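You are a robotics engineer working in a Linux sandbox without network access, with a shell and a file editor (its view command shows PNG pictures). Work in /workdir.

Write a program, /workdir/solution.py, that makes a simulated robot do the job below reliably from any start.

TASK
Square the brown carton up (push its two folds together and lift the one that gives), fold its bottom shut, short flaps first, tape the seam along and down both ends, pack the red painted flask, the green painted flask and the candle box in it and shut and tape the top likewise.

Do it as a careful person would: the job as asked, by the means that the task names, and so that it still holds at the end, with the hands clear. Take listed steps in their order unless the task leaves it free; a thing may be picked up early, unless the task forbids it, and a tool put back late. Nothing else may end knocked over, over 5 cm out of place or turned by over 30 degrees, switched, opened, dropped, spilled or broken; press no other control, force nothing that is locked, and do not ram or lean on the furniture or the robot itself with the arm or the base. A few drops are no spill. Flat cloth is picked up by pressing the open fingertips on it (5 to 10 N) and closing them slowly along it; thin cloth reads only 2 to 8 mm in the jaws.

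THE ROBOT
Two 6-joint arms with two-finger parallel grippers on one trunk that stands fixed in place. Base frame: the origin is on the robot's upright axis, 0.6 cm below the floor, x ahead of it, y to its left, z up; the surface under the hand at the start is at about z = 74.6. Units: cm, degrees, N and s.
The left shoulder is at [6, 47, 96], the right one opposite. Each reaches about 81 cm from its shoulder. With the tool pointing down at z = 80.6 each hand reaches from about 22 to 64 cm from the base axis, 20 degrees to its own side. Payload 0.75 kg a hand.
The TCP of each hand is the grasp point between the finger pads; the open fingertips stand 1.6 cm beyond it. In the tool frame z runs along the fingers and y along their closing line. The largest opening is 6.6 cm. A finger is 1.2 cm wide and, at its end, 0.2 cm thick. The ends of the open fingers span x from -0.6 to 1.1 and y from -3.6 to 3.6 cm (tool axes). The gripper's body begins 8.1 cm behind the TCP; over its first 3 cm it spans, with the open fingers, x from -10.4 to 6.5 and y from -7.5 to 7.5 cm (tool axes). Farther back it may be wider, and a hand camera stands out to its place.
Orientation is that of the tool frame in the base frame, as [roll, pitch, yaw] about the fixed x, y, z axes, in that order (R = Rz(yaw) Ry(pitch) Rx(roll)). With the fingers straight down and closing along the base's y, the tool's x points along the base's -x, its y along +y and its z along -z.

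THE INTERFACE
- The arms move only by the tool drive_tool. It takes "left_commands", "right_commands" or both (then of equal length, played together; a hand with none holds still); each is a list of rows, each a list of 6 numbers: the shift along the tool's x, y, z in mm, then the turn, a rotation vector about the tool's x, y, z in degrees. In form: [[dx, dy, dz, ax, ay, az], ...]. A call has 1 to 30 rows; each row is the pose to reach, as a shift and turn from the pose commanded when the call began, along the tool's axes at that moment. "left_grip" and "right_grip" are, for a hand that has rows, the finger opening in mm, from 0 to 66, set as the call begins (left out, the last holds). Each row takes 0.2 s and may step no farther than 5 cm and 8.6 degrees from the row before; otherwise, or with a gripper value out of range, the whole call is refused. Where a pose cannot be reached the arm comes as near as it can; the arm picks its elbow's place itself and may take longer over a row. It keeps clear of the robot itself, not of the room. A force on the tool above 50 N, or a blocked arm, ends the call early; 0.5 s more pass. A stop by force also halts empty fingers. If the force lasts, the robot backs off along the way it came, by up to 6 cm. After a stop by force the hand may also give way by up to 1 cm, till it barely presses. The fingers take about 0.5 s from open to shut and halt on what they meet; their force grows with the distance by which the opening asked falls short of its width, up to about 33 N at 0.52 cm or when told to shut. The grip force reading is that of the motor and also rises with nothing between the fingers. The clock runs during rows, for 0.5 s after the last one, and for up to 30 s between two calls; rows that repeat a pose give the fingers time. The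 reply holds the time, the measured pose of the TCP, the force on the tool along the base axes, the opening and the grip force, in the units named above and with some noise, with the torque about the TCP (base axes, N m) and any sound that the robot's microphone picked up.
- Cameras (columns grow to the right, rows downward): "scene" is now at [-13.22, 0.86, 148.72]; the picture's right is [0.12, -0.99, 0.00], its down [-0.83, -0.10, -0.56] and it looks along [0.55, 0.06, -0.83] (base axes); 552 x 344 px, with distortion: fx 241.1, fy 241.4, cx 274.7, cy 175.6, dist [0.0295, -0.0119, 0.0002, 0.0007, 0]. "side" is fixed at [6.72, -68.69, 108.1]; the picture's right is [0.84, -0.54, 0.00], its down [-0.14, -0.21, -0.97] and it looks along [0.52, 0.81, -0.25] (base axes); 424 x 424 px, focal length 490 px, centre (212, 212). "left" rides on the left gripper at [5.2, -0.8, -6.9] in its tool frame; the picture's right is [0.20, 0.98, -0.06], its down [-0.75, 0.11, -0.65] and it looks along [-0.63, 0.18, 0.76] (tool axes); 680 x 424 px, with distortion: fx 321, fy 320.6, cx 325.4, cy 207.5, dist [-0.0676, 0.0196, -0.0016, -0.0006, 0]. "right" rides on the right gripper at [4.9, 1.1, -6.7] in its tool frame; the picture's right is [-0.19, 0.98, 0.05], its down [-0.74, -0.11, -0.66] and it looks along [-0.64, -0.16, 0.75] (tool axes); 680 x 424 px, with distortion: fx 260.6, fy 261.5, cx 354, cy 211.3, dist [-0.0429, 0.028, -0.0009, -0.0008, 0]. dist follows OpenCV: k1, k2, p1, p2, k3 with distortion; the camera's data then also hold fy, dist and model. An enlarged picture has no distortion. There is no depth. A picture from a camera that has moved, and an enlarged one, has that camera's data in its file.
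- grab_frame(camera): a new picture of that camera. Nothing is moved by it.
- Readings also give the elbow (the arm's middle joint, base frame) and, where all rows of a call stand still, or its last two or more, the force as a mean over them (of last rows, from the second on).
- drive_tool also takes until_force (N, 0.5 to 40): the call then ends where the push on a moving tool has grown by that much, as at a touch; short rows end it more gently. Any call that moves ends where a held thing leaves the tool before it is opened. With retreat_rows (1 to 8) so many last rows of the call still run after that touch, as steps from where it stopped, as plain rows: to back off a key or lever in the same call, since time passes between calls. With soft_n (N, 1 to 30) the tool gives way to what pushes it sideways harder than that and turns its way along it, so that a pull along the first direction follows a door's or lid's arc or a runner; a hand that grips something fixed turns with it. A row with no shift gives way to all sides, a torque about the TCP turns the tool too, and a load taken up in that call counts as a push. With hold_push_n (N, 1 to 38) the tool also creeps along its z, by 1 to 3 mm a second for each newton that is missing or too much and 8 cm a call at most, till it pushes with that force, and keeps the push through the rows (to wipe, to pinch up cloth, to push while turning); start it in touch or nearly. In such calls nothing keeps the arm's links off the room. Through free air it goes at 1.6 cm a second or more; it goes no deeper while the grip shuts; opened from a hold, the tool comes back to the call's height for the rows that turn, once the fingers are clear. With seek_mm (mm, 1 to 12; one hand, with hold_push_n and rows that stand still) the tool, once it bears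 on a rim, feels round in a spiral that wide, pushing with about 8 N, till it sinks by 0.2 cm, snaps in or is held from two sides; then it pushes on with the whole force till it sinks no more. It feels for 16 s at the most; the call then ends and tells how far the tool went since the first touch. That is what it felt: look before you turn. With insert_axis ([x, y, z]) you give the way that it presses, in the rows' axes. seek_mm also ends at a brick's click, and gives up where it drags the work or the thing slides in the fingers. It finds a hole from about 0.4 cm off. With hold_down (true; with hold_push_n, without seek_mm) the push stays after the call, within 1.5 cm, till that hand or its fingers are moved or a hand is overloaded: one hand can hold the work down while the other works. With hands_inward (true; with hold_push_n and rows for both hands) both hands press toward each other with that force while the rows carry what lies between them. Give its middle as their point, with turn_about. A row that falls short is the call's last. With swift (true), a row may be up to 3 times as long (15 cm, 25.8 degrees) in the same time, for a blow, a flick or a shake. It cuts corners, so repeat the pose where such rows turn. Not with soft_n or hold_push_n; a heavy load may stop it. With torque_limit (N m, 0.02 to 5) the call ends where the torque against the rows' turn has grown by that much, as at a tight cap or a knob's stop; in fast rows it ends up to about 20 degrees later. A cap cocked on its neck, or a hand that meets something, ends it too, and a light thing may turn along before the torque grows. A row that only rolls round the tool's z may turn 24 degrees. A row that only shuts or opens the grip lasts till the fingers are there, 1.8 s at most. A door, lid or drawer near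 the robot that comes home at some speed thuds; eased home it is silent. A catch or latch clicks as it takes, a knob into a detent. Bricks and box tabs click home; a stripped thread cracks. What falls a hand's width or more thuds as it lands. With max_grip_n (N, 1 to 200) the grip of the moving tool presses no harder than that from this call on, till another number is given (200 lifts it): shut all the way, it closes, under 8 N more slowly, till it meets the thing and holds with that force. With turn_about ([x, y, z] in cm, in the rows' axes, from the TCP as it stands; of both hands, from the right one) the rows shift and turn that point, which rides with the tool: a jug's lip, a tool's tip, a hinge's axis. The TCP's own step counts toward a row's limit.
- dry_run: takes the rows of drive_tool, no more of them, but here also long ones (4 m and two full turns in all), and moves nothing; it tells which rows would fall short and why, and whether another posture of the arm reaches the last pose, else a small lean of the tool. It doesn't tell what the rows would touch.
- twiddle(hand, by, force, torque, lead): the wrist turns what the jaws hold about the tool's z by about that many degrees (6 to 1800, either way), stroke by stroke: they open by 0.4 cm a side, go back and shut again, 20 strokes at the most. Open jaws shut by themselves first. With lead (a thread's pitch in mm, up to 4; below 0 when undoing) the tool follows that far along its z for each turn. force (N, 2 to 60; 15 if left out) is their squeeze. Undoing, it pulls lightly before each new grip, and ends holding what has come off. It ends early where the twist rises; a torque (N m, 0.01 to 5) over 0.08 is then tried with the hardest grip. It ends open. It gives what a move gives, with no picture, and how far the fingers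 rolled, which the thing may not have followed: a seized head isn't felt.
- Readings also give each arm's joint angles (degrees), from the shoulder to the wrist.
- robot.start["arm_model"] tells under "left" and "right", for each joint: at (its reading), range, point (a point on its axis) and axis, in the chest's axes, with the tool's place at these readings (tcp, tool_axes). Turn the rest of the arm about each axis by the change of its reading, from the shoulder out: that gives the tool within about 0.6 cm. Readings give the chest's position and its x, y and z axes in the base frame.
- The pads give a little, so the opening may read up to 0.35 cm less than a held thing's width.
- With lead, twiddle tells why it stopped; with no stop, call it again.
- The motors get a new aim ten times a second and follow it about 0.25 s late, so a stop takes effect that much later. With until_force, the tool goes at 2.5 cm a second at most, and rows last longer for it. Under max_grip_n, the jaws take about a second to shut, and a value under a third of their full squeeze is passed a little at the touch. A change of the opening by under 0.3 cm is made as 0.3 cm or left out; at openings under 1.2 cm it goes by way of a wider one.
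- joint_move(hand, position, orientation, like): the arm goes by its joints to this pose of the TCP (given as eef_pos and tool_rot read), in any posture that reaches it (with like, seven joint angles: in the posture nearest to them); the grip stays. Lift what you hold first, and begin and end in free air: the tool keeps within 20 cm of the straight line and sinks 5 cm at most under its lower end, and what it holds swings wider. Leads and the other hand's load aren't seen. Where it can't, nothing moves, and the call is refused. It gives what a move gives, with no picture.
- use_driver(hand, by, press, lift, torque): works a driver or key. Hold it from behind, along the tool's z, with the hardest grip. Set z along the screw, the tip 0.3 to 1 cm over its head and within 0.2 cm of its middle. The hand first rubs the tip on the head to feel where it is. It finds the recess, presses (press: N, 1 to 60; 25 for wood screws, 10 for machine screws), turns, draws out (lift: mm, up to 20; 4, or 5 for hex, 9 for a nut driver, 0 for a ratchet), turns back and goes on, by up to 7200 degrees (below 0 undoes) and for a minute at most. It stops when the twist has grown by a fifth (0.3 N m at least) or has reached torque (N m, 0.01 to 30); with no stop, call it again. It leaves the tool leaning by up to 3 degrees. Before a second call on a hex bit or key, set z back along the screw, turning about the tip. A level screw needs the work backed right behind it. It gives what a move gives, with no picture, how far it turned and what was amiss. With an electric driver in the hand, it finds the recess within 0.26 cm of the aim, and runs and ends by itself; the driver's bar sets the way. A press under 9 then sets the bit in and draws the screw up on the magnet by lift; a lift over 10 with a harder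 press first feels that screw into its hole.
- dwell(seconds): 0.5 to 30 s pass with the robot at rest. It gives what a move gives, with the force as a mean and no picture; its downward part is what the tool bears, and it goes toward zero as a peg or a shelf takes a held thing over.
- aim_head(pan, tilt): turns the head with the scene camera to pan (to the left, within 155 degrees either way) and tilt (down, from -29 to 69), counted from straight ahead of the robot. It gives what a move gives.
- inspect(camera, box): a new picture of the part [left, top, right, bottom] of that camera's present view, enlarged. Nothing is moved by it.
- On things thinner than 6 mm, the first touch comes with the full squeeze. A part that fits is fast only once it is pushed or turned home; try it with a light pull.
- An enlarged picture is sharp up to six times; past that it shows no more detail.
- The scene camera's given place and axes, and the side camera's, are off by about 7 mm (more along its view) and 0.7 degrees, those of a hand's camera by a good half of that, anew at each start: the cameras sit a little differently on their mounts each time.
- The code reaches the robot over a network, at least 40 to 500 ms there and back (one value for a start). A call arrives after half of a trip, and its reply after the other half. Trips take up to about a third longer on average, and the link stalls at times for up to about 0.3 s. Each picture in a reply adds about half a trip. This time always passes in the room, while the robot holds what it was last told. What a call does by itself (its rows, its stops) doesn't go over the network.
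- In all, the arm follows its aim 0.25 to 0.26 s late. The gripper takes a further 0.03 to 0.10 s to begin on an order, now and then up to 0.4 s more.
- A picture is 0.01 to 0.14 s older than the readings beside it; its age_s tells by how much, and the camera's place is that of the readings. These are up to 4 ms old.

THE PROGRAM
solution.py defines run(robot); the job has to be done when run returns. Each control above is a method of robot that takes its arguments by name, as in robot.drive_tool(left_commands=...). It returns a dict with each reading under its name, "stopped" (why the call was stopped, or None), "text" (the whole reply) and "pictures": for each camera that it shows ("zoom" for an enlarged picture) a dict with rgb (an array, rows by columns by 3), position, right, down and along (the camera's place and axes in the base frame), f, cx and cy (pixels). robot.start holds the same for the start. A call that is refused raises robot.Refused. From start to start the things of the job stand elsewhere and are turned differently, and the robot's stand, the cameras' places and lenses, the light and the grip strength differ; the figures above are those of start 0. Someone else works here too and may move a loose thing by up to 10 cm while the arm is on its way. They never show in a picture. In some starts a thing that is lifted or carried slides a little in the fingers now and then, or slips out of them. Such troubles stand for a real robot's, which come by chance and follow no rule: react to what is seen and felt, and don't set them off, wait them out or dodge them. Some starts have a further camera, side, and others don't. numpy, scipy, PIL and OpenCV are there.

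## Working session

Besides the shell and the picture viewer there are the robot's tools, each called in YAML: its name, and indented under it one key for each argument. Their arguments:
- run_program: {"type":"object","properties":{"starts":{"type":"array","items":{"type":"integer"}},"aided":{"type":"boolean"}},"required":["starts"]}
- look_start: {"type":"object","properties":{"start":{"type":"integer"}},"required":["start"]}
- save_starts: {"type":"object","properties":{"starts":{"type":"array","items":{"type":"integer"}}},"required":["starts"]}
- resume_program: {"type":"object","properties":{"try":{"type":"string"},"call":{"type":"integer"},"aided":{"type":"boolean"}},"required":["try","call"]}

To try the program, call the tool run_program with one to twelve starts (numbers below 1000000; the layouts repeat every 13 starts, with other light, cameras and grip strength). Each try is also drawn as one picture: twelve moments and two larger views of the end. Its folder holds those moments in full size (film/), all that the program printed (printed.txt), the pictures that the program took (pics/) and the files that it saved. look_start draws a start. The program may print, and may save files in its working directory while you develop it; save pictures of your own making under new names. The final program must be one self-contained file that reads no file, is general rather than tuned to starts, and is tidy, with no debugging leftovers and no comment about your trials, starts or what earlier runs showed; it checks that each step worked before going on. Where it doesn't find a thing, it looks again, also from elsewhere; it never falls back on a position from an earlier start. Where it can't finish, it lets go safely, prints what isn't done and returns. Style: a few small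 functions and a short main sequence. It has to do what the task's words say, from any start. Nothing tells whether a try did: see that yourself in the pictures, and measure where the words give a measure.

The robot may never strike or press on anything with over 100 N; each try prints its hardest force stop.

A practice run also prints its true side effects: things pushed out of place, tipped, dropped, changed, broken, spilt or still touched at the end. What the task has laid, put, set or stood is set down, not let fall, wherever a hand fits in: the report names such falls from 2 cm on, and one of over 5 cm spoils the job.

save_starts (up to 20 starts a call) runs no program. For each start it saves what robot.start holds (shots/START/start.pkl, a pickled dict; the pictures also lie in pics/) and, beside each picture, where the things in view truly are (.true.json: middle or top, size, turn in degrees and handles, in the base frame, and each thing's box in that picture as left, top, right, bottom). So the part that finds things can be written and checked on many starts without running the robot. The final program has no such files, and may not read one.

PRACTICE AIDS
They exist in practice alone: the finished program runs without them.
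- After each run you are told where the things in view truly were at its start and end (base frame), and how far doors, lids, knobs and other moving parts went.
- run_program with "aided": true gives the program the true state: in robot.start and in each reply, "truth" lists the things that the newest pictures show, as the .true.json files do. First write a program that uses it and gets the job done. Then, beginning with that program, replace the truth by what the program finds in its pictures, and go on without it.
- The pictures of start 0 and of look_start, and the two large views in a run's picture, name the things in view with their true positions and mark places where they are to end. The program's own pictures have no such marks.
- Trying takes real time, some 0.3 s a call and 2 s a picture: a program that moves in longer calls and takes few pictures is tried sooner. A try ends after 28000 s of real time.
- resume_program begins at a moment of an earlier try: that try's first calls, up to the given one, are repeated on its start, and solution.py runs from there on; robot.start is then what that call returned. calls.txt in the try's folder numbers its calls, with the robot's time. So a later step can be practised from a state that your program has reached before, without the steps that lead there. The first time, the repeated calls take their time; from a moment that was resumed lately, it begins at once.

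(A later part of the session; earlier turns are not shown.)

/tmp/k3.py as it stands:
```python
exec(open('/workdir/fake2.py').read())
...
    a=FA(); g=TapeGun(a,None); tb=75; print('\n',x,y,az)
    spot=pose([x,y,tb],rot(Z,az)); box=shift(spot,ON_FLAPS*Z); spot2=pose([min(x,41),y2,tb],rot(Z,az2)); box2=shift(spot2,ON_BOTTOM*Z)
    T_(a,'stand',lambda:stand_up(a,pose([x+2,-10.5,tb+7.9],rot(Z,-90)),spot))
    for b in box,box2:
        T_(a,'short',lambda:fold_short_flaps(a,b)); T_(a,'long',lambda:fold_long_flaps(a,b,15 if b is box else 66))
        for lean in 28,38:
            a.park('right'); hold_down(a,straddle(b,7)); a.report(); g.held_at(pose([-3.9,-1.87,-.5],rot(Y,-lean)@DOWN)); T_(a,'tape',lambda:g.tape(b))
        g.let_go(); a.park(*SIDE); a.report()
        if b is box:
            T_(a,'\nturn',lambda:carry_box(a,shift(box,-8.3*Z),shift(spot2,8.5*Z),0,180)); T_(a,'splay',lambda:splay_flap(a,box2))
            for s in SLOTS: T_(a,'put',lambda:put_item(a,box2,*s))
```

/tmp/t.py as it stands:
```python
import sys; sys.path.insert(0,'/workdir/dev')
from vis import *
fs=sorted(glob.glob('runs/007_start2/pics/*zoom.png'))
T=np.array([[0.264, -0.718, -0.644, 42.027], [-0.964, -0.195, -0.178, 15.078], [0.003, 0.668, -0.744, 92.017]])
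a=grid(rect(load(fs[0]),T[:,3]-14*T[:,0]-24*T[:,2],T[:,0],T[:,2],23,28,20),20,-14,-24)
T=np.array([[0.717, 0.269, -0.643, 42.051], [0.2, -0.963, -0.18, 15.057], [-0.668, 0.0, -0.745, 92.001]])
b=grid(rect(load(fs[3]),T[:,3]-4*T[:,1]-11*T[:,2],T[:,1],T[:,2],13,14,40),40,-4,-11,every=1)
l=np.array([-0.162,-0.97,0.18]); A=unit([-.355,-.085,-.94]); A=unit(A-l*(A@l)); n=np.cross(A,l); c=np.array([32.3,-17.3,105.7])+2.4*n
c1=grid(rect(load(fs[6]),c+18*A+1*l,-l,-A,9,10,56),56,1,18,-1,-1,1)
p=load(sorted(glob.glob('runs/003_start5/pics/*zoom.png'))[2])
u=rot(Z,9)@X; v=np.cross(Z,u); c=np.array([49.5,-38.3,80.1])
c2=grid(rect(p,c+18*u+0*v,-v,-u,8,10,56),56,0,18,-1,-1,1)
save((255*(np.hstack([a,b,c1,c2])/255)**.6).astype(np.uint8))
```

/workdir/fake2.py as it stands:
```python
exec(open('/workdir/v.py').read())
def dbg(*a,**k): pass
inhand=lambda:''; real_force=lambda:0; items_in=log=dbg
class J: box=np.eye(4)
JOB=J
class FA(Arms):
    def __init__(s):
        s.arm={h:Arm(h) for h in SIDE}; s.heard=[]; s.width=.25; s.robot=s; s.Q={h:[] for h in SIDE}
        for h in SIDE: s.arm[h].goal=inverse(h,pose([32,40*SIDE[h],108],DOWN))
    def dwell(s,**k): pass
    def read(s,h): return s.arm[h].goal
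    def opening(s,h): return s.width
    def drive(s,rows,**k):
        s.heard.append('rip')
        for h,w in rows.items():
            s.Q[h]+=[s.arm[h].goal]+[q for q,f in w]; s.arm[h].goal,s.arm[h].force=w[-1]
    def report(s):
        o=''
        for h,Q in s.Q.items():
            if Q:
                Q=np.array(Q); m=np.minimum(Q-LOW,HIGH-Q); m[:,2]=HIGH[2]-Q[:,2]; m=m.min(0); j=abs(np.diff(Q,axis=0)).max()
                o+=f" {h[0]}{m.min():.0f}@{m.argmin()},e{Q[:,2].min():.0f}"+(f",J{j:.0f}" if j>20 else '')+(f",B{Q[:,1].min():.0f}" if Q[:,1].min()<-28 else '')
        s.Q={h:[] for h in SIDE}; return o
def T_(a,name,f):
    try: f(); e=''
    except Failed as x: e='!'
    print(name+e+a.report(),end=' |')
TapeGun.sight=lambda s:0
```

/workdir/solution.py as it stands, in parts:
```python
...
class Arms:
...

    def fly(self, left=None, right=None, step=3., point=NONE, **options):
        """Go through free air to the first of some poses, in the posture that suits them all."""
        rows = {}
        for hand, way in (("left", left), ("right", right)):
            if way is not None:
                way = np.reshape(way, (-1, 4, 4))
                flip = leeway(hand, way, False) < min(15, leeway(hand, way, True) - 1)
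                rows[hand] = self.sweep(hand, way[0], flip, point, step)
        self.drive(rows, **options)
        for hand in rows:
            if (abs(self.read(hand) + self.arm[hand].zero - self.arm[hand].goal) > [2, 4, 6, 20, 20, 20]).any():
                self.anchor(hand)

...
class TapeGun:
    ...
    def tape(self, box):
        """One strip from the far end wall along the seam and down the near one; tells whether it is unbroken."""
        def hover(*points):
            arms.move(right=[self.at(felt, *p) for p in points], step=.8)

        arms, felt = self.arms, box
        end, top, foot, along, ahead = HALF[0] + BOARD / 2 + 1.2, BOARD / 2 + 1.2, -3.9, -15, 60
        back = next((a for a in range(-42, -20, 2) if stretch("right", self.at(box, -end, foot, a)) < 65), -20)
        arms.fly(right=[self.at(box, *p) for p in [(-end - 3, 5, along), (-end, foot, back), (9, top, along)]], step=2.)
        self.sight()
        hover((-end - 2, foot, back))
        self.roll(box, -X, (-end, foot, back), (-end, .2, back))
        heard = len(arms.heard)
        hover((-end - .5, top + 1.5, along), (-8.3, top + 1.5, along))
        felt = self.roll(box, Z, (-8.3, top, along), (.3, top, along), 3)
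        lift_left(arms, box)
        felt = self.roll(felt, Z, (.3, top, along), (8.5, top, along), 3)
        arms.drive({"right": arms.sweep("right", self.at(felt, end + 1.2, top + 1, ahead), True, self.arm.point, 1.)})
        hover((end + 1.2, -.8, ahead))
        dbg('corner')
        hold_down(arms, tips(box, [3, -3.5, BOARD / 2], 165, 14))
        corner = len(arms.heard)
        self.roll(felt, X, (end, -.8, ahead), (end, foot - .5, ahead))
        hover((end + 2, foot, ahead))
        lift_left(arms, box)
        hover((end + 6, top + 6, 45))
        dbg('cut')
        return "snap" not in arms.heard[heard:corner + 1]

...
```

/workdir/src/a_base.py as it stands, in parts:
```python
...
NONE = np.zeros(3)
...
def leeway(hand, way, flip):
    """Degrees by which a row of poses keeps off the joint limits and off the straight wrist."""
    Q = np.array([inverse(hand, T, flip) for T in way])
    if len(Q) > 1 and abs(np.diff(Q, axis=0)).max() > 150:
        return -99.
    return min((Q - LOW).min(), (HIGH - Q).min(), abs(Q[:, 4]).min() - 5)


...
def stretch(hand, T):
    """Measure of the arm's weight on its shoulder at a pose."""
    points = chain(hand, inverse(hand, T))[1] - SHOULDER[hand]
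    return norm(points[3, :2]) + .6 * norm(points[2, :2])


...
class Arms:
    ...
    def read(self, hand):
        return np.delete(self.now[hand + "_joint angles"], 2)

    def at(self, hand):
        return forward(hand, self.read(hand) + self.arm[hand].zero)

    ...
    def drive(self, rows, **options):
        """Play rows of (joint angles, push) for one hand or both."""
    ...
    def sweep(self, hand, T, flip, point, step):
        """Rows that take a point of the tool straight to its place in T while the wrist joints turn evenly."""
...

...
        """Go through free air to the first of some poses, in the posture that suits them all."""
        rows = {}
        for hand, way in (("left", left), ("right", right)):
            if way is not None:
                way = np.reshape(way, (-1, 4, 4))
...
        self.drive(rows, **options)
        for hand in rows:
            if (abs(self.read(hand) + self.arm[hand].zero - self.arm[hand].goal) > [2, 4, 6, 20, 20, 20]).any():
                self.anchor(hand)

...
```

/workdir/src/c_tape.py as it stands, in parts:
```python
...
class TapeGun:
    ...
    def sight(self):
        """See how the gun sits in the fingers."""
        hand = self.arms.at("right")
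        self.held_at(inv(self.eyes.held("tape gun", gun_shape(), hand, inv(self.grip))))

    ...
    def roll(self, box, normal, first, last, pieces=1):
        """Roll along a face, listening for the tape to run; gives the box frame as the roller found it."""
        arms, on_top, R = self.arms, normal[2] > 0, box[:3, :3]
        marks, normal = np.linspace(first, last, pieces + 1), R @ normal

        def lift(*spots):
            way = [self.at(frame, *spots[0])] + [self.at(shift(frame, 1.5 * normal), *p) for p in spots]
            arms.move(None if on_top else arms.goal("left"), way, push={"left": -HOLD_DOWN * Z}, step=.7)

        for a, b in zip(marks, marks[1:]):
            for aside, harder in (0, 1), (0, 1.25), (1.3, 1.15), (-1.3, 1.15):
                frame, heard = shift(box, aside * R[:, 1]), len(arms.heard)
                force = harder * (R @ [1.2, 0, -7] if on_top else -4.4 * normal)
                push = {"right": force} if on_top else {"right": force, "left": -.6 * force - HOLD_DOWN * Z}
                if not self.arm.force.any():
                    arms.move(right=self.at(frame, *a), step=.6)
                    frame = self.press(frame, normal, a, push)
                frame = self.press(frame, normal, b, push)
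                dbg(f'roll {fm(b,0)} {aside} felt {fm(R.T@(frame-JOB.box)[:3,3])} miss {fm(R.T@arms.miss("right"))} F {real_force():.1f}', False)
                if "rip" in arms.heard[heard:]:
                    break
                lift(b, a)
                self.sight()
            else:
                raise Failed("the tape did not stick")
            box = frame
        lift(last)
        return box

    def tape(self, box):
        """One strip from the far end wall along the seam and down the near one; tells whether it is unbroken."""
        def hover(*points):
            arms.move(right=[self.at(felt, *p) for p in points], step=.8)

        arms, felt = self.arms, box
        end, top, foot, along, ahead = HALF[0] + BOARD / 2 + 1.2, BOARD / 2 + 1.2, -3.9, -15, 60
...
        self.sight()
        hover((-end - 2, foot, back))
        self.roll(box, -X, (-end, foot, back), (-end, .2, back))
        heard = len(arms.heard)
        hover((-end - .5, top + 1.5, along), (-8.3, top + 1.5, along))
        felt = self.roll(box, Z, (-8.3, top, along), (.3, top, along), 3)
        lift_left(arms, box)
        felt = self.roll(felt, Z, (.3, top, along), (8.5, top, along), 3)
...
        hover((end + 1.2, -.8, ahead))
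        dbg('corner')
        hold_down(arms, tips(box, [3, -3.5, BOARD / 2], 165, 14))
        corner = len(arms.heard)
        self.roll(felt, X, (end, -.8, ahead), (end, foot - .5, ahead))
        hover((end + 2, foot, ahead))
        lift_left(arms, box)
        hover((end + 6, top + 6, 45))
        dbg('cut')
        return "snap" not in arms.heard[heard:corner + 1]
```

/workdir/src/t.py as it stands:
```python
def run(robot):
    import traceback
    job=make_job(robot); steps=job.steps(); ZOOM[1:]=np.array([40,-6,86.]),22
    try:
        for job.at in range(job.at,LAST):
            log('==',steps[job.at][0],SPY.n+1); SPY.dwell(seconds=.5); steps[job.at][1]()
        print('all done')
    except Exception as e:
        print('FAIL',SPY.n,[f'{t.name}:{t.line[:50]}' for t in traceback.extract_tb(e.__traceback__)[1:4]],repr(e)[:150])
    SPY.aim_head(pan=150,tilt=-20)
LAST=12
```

```bash
cd /workdir; python3 - <<'E'
s=open('src/a_base.py').read()
s=s.replace('''    def fly(self, left=None, right=None, step=3., point=NONE, **options):''','''    def fly(self, left=None, right=None, step=3., point=NONE, flip=None, **options):''')
s=s.replace('''                flip = leeway(hand, way, False) < min(15, leeway(hand, way, True) - 1)
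                rows[hand] = self.sweep(hand, way[0], flip, point, step)''','''                better = leeway(hand, way, False) < min(15, leeway(hand, way, True) - 1)
                rows[hand] = self.sweep(hand, way[0], better if flip is None else flip, point, step)''')
open('src/a_base.py','w').write(s)
s=open('src/c_tape.py').read()
a=s.index("        back = next("); b=s.index("        self.sight()\n        hover")
s=s[:a]+'''        back = next((a for a in range(-42, along, 2) if stretch("right", self.at(box, -end - 2, foot, a)) < 65), along)
        arms.fly(right=self.at(box, -end - 2.5, 4, -8), step=2., flip=False)
'''+s[b:]
s=s.replace('''        arms.drive({"right": arms.sweep("right", self.at(felt, end + 1.2, top + 1, ahead), True, self.arm.point, 1.)})''','''        arms.fly(right=self.at(felt, end + 1.2, top + 1, ahead), step=1., point=self.arm.point, flip=True)''')
open('src/c_tape.py','w').write(s)
E
grep -n "flip" src/c_tape.py | cut -c1-80
sed -i 's/^for x,y,az,y2,az2 in.*/for x,y,az,y2,az2 in((41,-4.5,146,-3.3,146),(41,-3.3,147,-3.3,148),(37,-4.5,148,-3.3,149)):/' /tmp/k3.py; python3 /tmp/k3.py
```

```text
105:        arms.fly(right=self.at(box, -end - 2.5, 4, -8), step=2., flip=False)
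114:        arms.fly(right=self.at(felt, end + 1.2, top + 1, ahead), step=1., po

 41 -4.5 146
stand r32@4,e65 |short l33@4,e94 r32@1,e53 |long l22@4,e50 r32@1,e57 |tape l32@1,e49 r26@5,e64 |tape l32@1,e49 r13@5,e49 |
turn l7@1,e51 r22@2,e104,B-39 |splay l33@4,e87 r33@4,e60 |put l12@1,e52 |put l14@1,e50 |put l17@1,e52 |short l36@1,e68 r26@1,e61 |long l10@5,e68 r15@5,e61 |tape l30@1,e65 r27@1,e73 |tape l30@1,e65 r23@1,e59 |
 41 -3.3 147
stand r31@4,e61 |short l33@4,e96 r29@1,e48 |long l23@4,e55 r29@1,e53 |tape l33@4,e54 r26@5,e62 |tape l33@4,e54 r13@5,e46 |
turn l9@1,e56 r24@2,e104,B-38 |splay l33@4,e87 r33@4,e60 |put l12@1,e52 |put l14@1,e51 |put l17@1,e52 |short l35@1,e68 r26@1,e61 |long l9@5,e68 r18@5,e61 |tape l31@1,e65 r29@1,e72 |tape l31@1,e65 r25@1,e65 |
 37 -4.5 148
stand r33@4,e72 |short l33@4,e96 r33@4,e64 |long l29@4,e58 r38@1,e67 |tape l33@4,e60 r25@5,e69 |tape l33@4,e60 r12@5,e53 |
turn l15@1,e72 r17@2,e104,B-43 |splay l33@4,e94 r33@4,e69 |put l17@1,e63 |put l19@1,e62 |put l22@1,e63 |short l37@1,e74 r31@1,e71 |long l10@5,e74 r26@2,e71 |tape l33@4,e74 r29@1,e76 |tape l33@4,e74 r26@1,e65 |
```

```bash
cd /workdir && ls && wc -l src/*.py && cat mk.sh lg.sh last.sh
```

```text
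__pycache__
ba.pkl
dev
fake.py
fake2.py
last.sh
layouts.pkl
lg.sh
mk.sh
mont.py
pics
runs
shots
show_truth.py
solution.py
src
start0
v.py
  287 src/a_base.py
  304 src/b_vision.py
  106 src/c_square.py
  239 src/c_steps.py
  124 src/c_tape.py
  118 src/d_job.py
  140 src/dbg.py
   11 src/t.py
   10 src/t2.py
   12 src/t3.py
   13 src/t4.py
   11 src/t5.py
   11 src/t6.py
   12 src/t7.py
   16 src/t8.py
   11 src/t9.py
   15 src/t_all.py
   12 src/t_reach.py
   12 src/t_scan.py
 1464 total
#!/bin/bash
# mk.sh [test.py] [RUN CALL] : dev build of solution.py = src/[a-f]_*.py + dbg + test (+ arm state of that moment)
cd /workdir; cat src/[a-f]_*.py src/dbg.py ${1:-src/t.py} > solution.py
if [ -n "$3" ]; then python3 - "$2" "$3" >> solution.py <<'PY'
import sys,glob,pickle
f=glob.glob(f'/workdir/runs/{sys.argv[1]}*/states.pkl'); S=pickle.load(open(f[0],'rb')) if f else {}
if S: off=len(open(f[0].replace('states.pkl','calls.txt')).readlines())-max(S); S={k+off:v for k,v in S.items()}
print(f'BASE={sys.argv[2]}; STATE={S.get(int(sys.argv[2]))!r}')
if int(sys.argv[2]) not in S: print('no state',file=sys.stderr)
PY
fi
python3 -m py_compile solution.py
#!/bin/bash
# lg.sh [run] [n]: tail of a run's log
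d=$(ls -d /workdir/runs/${1}* | sort -V | tail -1); cut -c1-190 $d/log.txt | tail -${2:-60}
#!/bin/bash
# last.sh cols scale [glob] [run]: montage of a run's debug pictures into /tmp/a.png
d=$(ls -d /workdir/runs/${4}* | sort -V | tail -1)
python3 /workdir/mont.py /tmp/a.png $1 $2 $(eval ls $d/${3:-d*.jpg} | sort -V)
```

```bash
cd /workdir && cat src/a_base.py
```

```text
import re
from functools import partial
from itertools import cycle

import cv2
import numpy as np
from scipy.ndimage import gaussian_filter1d, map_coordinates
from scipy.optimize import least_squares
from scipy.spatial.transform import Rotation

# ---------------------------------------------------------------- geometry (cm, degrees, N)

X, Y, Z = np.eye(3)
NONE = np.zeros(3)
DOWN = np.diag([-1., 1, -1])
TIP = 1.6  # fingertips beyond the TCP
inv, norm = np.linalg.inv, np.linalg.norm


class Failed(Exception):
    """A step could not be done."""


def cosd(a):
    return np.cos(np.radians(a))


def sind(a):
    return np.sin(np.radians(a))


def wrap(a, period=360):
    return (a + period / 2) % period - period / 2


def heading(v):
    return np.degrees(np.arctan2(v[1], v[0]))


def rot(axis, a):
    return cv2.Rodrigues(np.radians(a) / norm(axis) * np.asarray(axis, float))[0]


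def rotvec(R):
    return Rotation.from_matrix(R).as_rotvec(degrees=True)


def turned(v):
    return cv2.Rodrigues(np.radians(np.asarray(v, float)))[0]


def pose(p=NONE, R=np.eye(3)):
    T = np.eye(4)
    T[:3, :3], T[:3, 3] = R, p
    return T


def place(T, points):
    return np.asarray(points, float) @ T[:3, :3].T + T[:3, 3]


def shift(T, d):
    return pose(d) @ T


def blend(A, B, k):
    return pose(A[:3, 3] + k * (B - A)[:3, 3], A[:3, :3] @ turned(k * rotvec(A[:3, :3].T @ B[:3, :3])))


def tips(frame, p, toward, tilt, roll=0):
    """TCP pose with the fingertips at p of a frame, pointing toward a heading, tilted from straight down."""
    return frame @ pose(p, rot(Z, toward) @ rot(Y, -tilt) @ DOWN @ rot(Z, roll)) @ pose(-TIP * Z)


# ---------------------------------------------------------------- the arms

SIDE = {"left": 1, "right": -1}
SHOULDER = {hand: np.array([6, 47 * s, 96.]) for hand, s in SIDE.items()}
UPPER, FORE, PALM, KINK = 30.58, 30., 20., 11.25
LOW = np.array([-175, -104, 22, -175, -105, -175.])
HIGH = np.array([175, 70, 178, 175, 126, 175.])
PLAY = np.array([.12, .84, .52, .27, .27, .25])  # how far friction leaves each joint behind
SAG = np.array([0, .6, .45, .65, .4, 0])  # droop for 30 cm of lever
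STIFF = np.array([130, 400, 400, 120, 120, 15.])  # N cm a degree


def chain(hand, q):
    """TCP pose for six joint angles, and a point and the axis of each joint."""
    s, S = SIDE[hand], SHOULDER[hand]
    A = rot(Z, -s * q[0])
    E = S + UPPER * (A @ rot(Y, q[1] + KINK))[:, 2]
    C = A @ rot(Y, q[1] + q[2])
    W = E + FORE * C[:, 2]
    D = C @ rot(Z, -s * q[3])
    G = D @ rot(Y, q[4]) @ rot(Z, -s * q[5])
    axes = [-s * Z, A[:, 1], A[:, 1], -s * C[:, 2], D[:, 1], -s * G[:, 2]]
    return pose(W + PALM * G[:, 2], G), np.array([S, S, E, W, W, W]), np.array(axes)


def forward(hand, q):
    return chain(hand, q)[0]


def inverse(hand, T, flip=False):
    """Joint angles for a TCP pose; flip takes the posture with the wrist bent the other way."""
    s = SIDE[hand]
    w = T[:3, 3] - PALM * T[:3, 2] - SHOULDER[hand]
    d = min(norm(w), UPPER + FORE - .01)
    rise = np.degrees(np.arctan2(norm(w[:2]), w[2]) - np.arccos((UPPER**2 + d * d - FORE**2) / (2 * UPPER * d)))
    bend = 180 - np.degrees(np.arccos((UPPER**2 + FORE**2 - d * d) / (2 * UPPER * FORE)))
    M = (rot(Z, heading(w)) @ rot(Y, rise + bend)).T @ T[:3, :3]
    a, b, c = heading(M[:, 2]), np.degrees(np.arccos(np.clip(M[2, 2], -1, 1))), heading([-M[2, 0], M[2, 1]])
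    if flip:
        a, b, c = wrap(a + 180), -b, wrap(c + 180)
    return np.array([-s * heading(w), rise - KINK, bend + KINK, -s * a, b, -s * c])


def leeway(hand, way, flip):
    """Degrees by which a row of poses keeps off the joint limits and off the straight wrist."""
    Q = np.array([inverse(hand, T, flip) for T in way])
    if len(Q) > 1 and abs(np.diff(Q, axis=0)).max() > 150:
        return -99.
    return min((Q - LOW).min(), (HIGH - Q).min(), abs(Q[:, 4]).min() - 5)


def best_leeway(hand, way):
    return max(leeway(hand, way, False), leeway(hand, way, True))


def stretch(hand, T):
    """Measure of the arm's weight on its shoulder at a pose."""
    points = chain(hand, inverse(hand, T))[1] - SHOULDER[hand]
    return norm(points[3, :2]) + .6 * norm(points[2, :2])


class Arm:
    """What is known of one arm and what it was last told."""

    def __init__(self, hand):
        self.hand = hand
        self.zero = np.zeros(6)  # true minus read joint angles
        self.play = np.zeros(6)  # side of its friction band that each joint is on
        self.force, self.point = NONE, TIP * Z  # push on the work, and where on the tool it acts
        self.load, self.middle = 0., NONE  # weight carried, and where on the tool it acts
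        self.goal = self.sent = None

    def command(self, q):
        """Pose to ask for so that the soft joints end up at q while they bear their loads."""
        q = q - self.zero
        T, points, axes = chain(self.hand, q)

        def torque(at, force):
            return (np.cross(at - points, force) * axes).sum(1)

        mass = np.array([(T[:3, 3] + points[3]) / 2] * 3 + [T[:3, 3]] * 3)
        loads = torque(place(T, self.point), self.force) + torque(place(T, self.middle), self.load * Z)
        q = q + SAG * torque(mass, Z) / 30 + loads / STIFF + self.play * PLAY
        return forward(self.hand, q.clip(LOW + 1, HIGH - 1))


class Arms:
    """Moves the hands through true poses, making up for joint offsets, friction and give."""

    def __init__(self, robot):
        self.robot, self.heard = robot, []
        self.arm = {hand: Arm(hand) for hand in SIDE}
        self.now = robot.dwell(seconds=.5)
        for hand in SIDE:
            self.restart(hand)
            self.anchor(hand)

    def read(self, hand):
        return np.delete(self.now[hand + "_joint angles"], 2)

    def at(self, hand):
        return forward(hand, self.read(hand) + self.arm[hand].zero)

    def goal(self, hand):
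        return forward(hand, self.arm[hand].goal)

    def miss(self, hand):
        """From where the working point of the tool should be to where it is."""
        return place(self.at(hand) - self.goal(hand), self.arm[hand].point)

    def opening(self, hand):
        return self.now[hand + "_grip_width"]

    def restart(self, hand):
        """Go on from where the hand has stopped."""
        arm = self.arm[hand]
        arm.force, arm.play = NONE, np.zeros(6)
        arm.goal, arm.sent = self.read(hand) + arm.zero, forward(hand, self.read(hand))

    def anchor(self, hand):
        """Give the present goal as an absolute pose, so that later rows count from a known one."""
        arm = self.arm[hand]
        T = arm.command(arm.goal)
        angles = Rotation.from_matrix(T[:3, :3]).as_euler("xyz", degrees=True)
        self.now = self.robot.joint_move(hand=hand, position=T[:3, 3].tolist(), orientation=angles.tolist(),
                                         like=np.insert(arm.goal - arm.zero, 2, 0).tolist())
        arm.sent = T

    def drive(self, rows, **options):
        """Play rows of (joint angles, push) for one hand or both."""
        count = max(map(len, rows.values()))
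        if any(((q < LOW - 7) | (q > HIGH + 7)).any() for way in rows.values() for q, _ in way):
            raise Failed("the place is out of reach")
        for first in range(0, count, 30):
            for hand, way in rows.items():
                arm, commands = self.arm[hand], []
                back = inv(arm.sent)
                for i in range(first, min(first + 30, count)):
                    q, arm.force = way[min(i, len(way) - 1)]
                    arm.play = np.clip(arm.play + np.clip((q - arm.goal) / .1, -1.4, 1.4), -1, 1)
                    arm.goal, arm.sent = q, arm.command(q)
                    step = back @ arm.sent
                    commands.append([*map(float, 10 * step[:3, 3]), *map(float, rotvec(step[:3, :3]))])
                options[hand + "_commands"] = commands
            self.now = self.robot.drive_tool(**options)
            self.heard += re.findall(r"\w+", " ".join(re.findall(r"^heard:(.*)", self.now["text"], re.M)))
            if self.now["stopped"]:
                for hand in rows:
                    self.restart(hand)
                raise Failed(f"the arm was stopped: {self.now['stopped']}")

    def move(self, left=None, right=None, step=2., turn=5., push=None, hold=0, **options):
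        """Go in straight lines through one pose or a list; push gives a hand's force, for all or for each."""
        ways = {h: np.reshape(w, (-1, 4, 4)) for h, w in (("left", left), ("right", right)) if w is not None}
        forces = {h: np.reshape((push or {}).get(h, NONE), (-1, 3)) for h in ways}
        last = {h: (self.goal(h), self.arm[h].force) for h in ways}
        rows = {h: [] for h in ways}
        for i in range(max(map(len, ways.values()))):
            aims = {h: (ways[h][:i + 1][-1], forces[h][:i + 1][-1]) for h in ways}
            count = 1
            for h, (T, force) in aims.items():
                change = inv(last[h][0]) @ T
                length = norm(change[:3, 3]) + norm(force - last[h][1]) / 4
                count = max(count, int(np.ceil(max(length / step, norm(rotvec(change[:3, :3])) / turn))))
            for h, (T, force) in aims.items():
                for k in np.linspace(0, 1, count + 1)[1:]:
                    q = inverse(h, blend(last[h][0], T, k), self.arm[h].goal[4] < 0)
                    rows[h].append((q, last[h][1] + k * (force - last[h][1])))
            last = aims
        self.drive({h: way + way[-1:] * hold for h, way in rows.items()}, **options)

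    def sweep(self, hand, T, flip, point, step):
        """Rows that take a point of the tool straight to its place in T while the wrist joints turn evenly."""
        start, end = self.arm[hand].goal, inverse(hand, T, flip)
        a, b = place(self.goal(hand), point), place(T, point)
        count = int(max(norm(b - a) / step, abs(end - start).max() / (3 * step))) + 1
        while count < 200:
            way = [start]
            for k in np.linspace(0, 1, count + 1)[1:]:
                q = start + k * (end - start)
                for _ in range(8):
                    now, points, axes = chain(hand, q)
                    J = np.radians(np.cross(axes[:3], place(now, point) - points[:3])).T
                    miss = a + k * (b - a) - place(now, point)
                    q[:3] += np.linalg.solve(J.T @ J + 1e-3 * np.eye(3), J.T @ miss)
                    q[2] = max(q[2], min(LOW[2] + 6, start[2], end[2]))
                way.append(q)
            turns = [forward(hand, q)[:3, :3] for q in way]
            if max(norm(rotvec(A.T @ B)) for A, B in zip(turns, turns[1:])) < 6.5:
                return [(q, NONE) for q in way[1:]]
            count += count // 4 + 1
        raise Failed("the place is out of reach")

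    def fly(self, left=None, right=None, step=3., point=NONE, flip=None, **options):
        """Go through free air to the first of some poses, in the posture that suits them all."""
        rows = {}
        for hand, way in (("left", left), ("right", right)):
            if way is not None:
                way = np.reshape(way, (-1, 4, 4))
                better = leeway(hand, way, False) < min(15, leeway(hand, way, True) - 1)
                rows[hand] = self.sweep(hand, way[0], better if flip is None else flip, point, step)
        self.drive(rows, **options)
        for hand in rows:
            if (abs(self.read(hand) + self.arm[hand].zero - self.arm[hand].goal) > [2, 4, 6, 20, 20, 20]).any():
                self.anchor(hand)

    def grip(self, hand, mm, **options):
        self.drive({hand: [(self.arm[hand].goal, self.arm[hand].force)] * 4}, **{hand + "_grip": mm}, **options)

    def park(self, *hands, **options):
        """Take the hands out of the head camera's view of the work."""
        self.fly(**{h: pose([32, 40 * SIDE[h], 108], DOWN) for h in hands}, **options)
```

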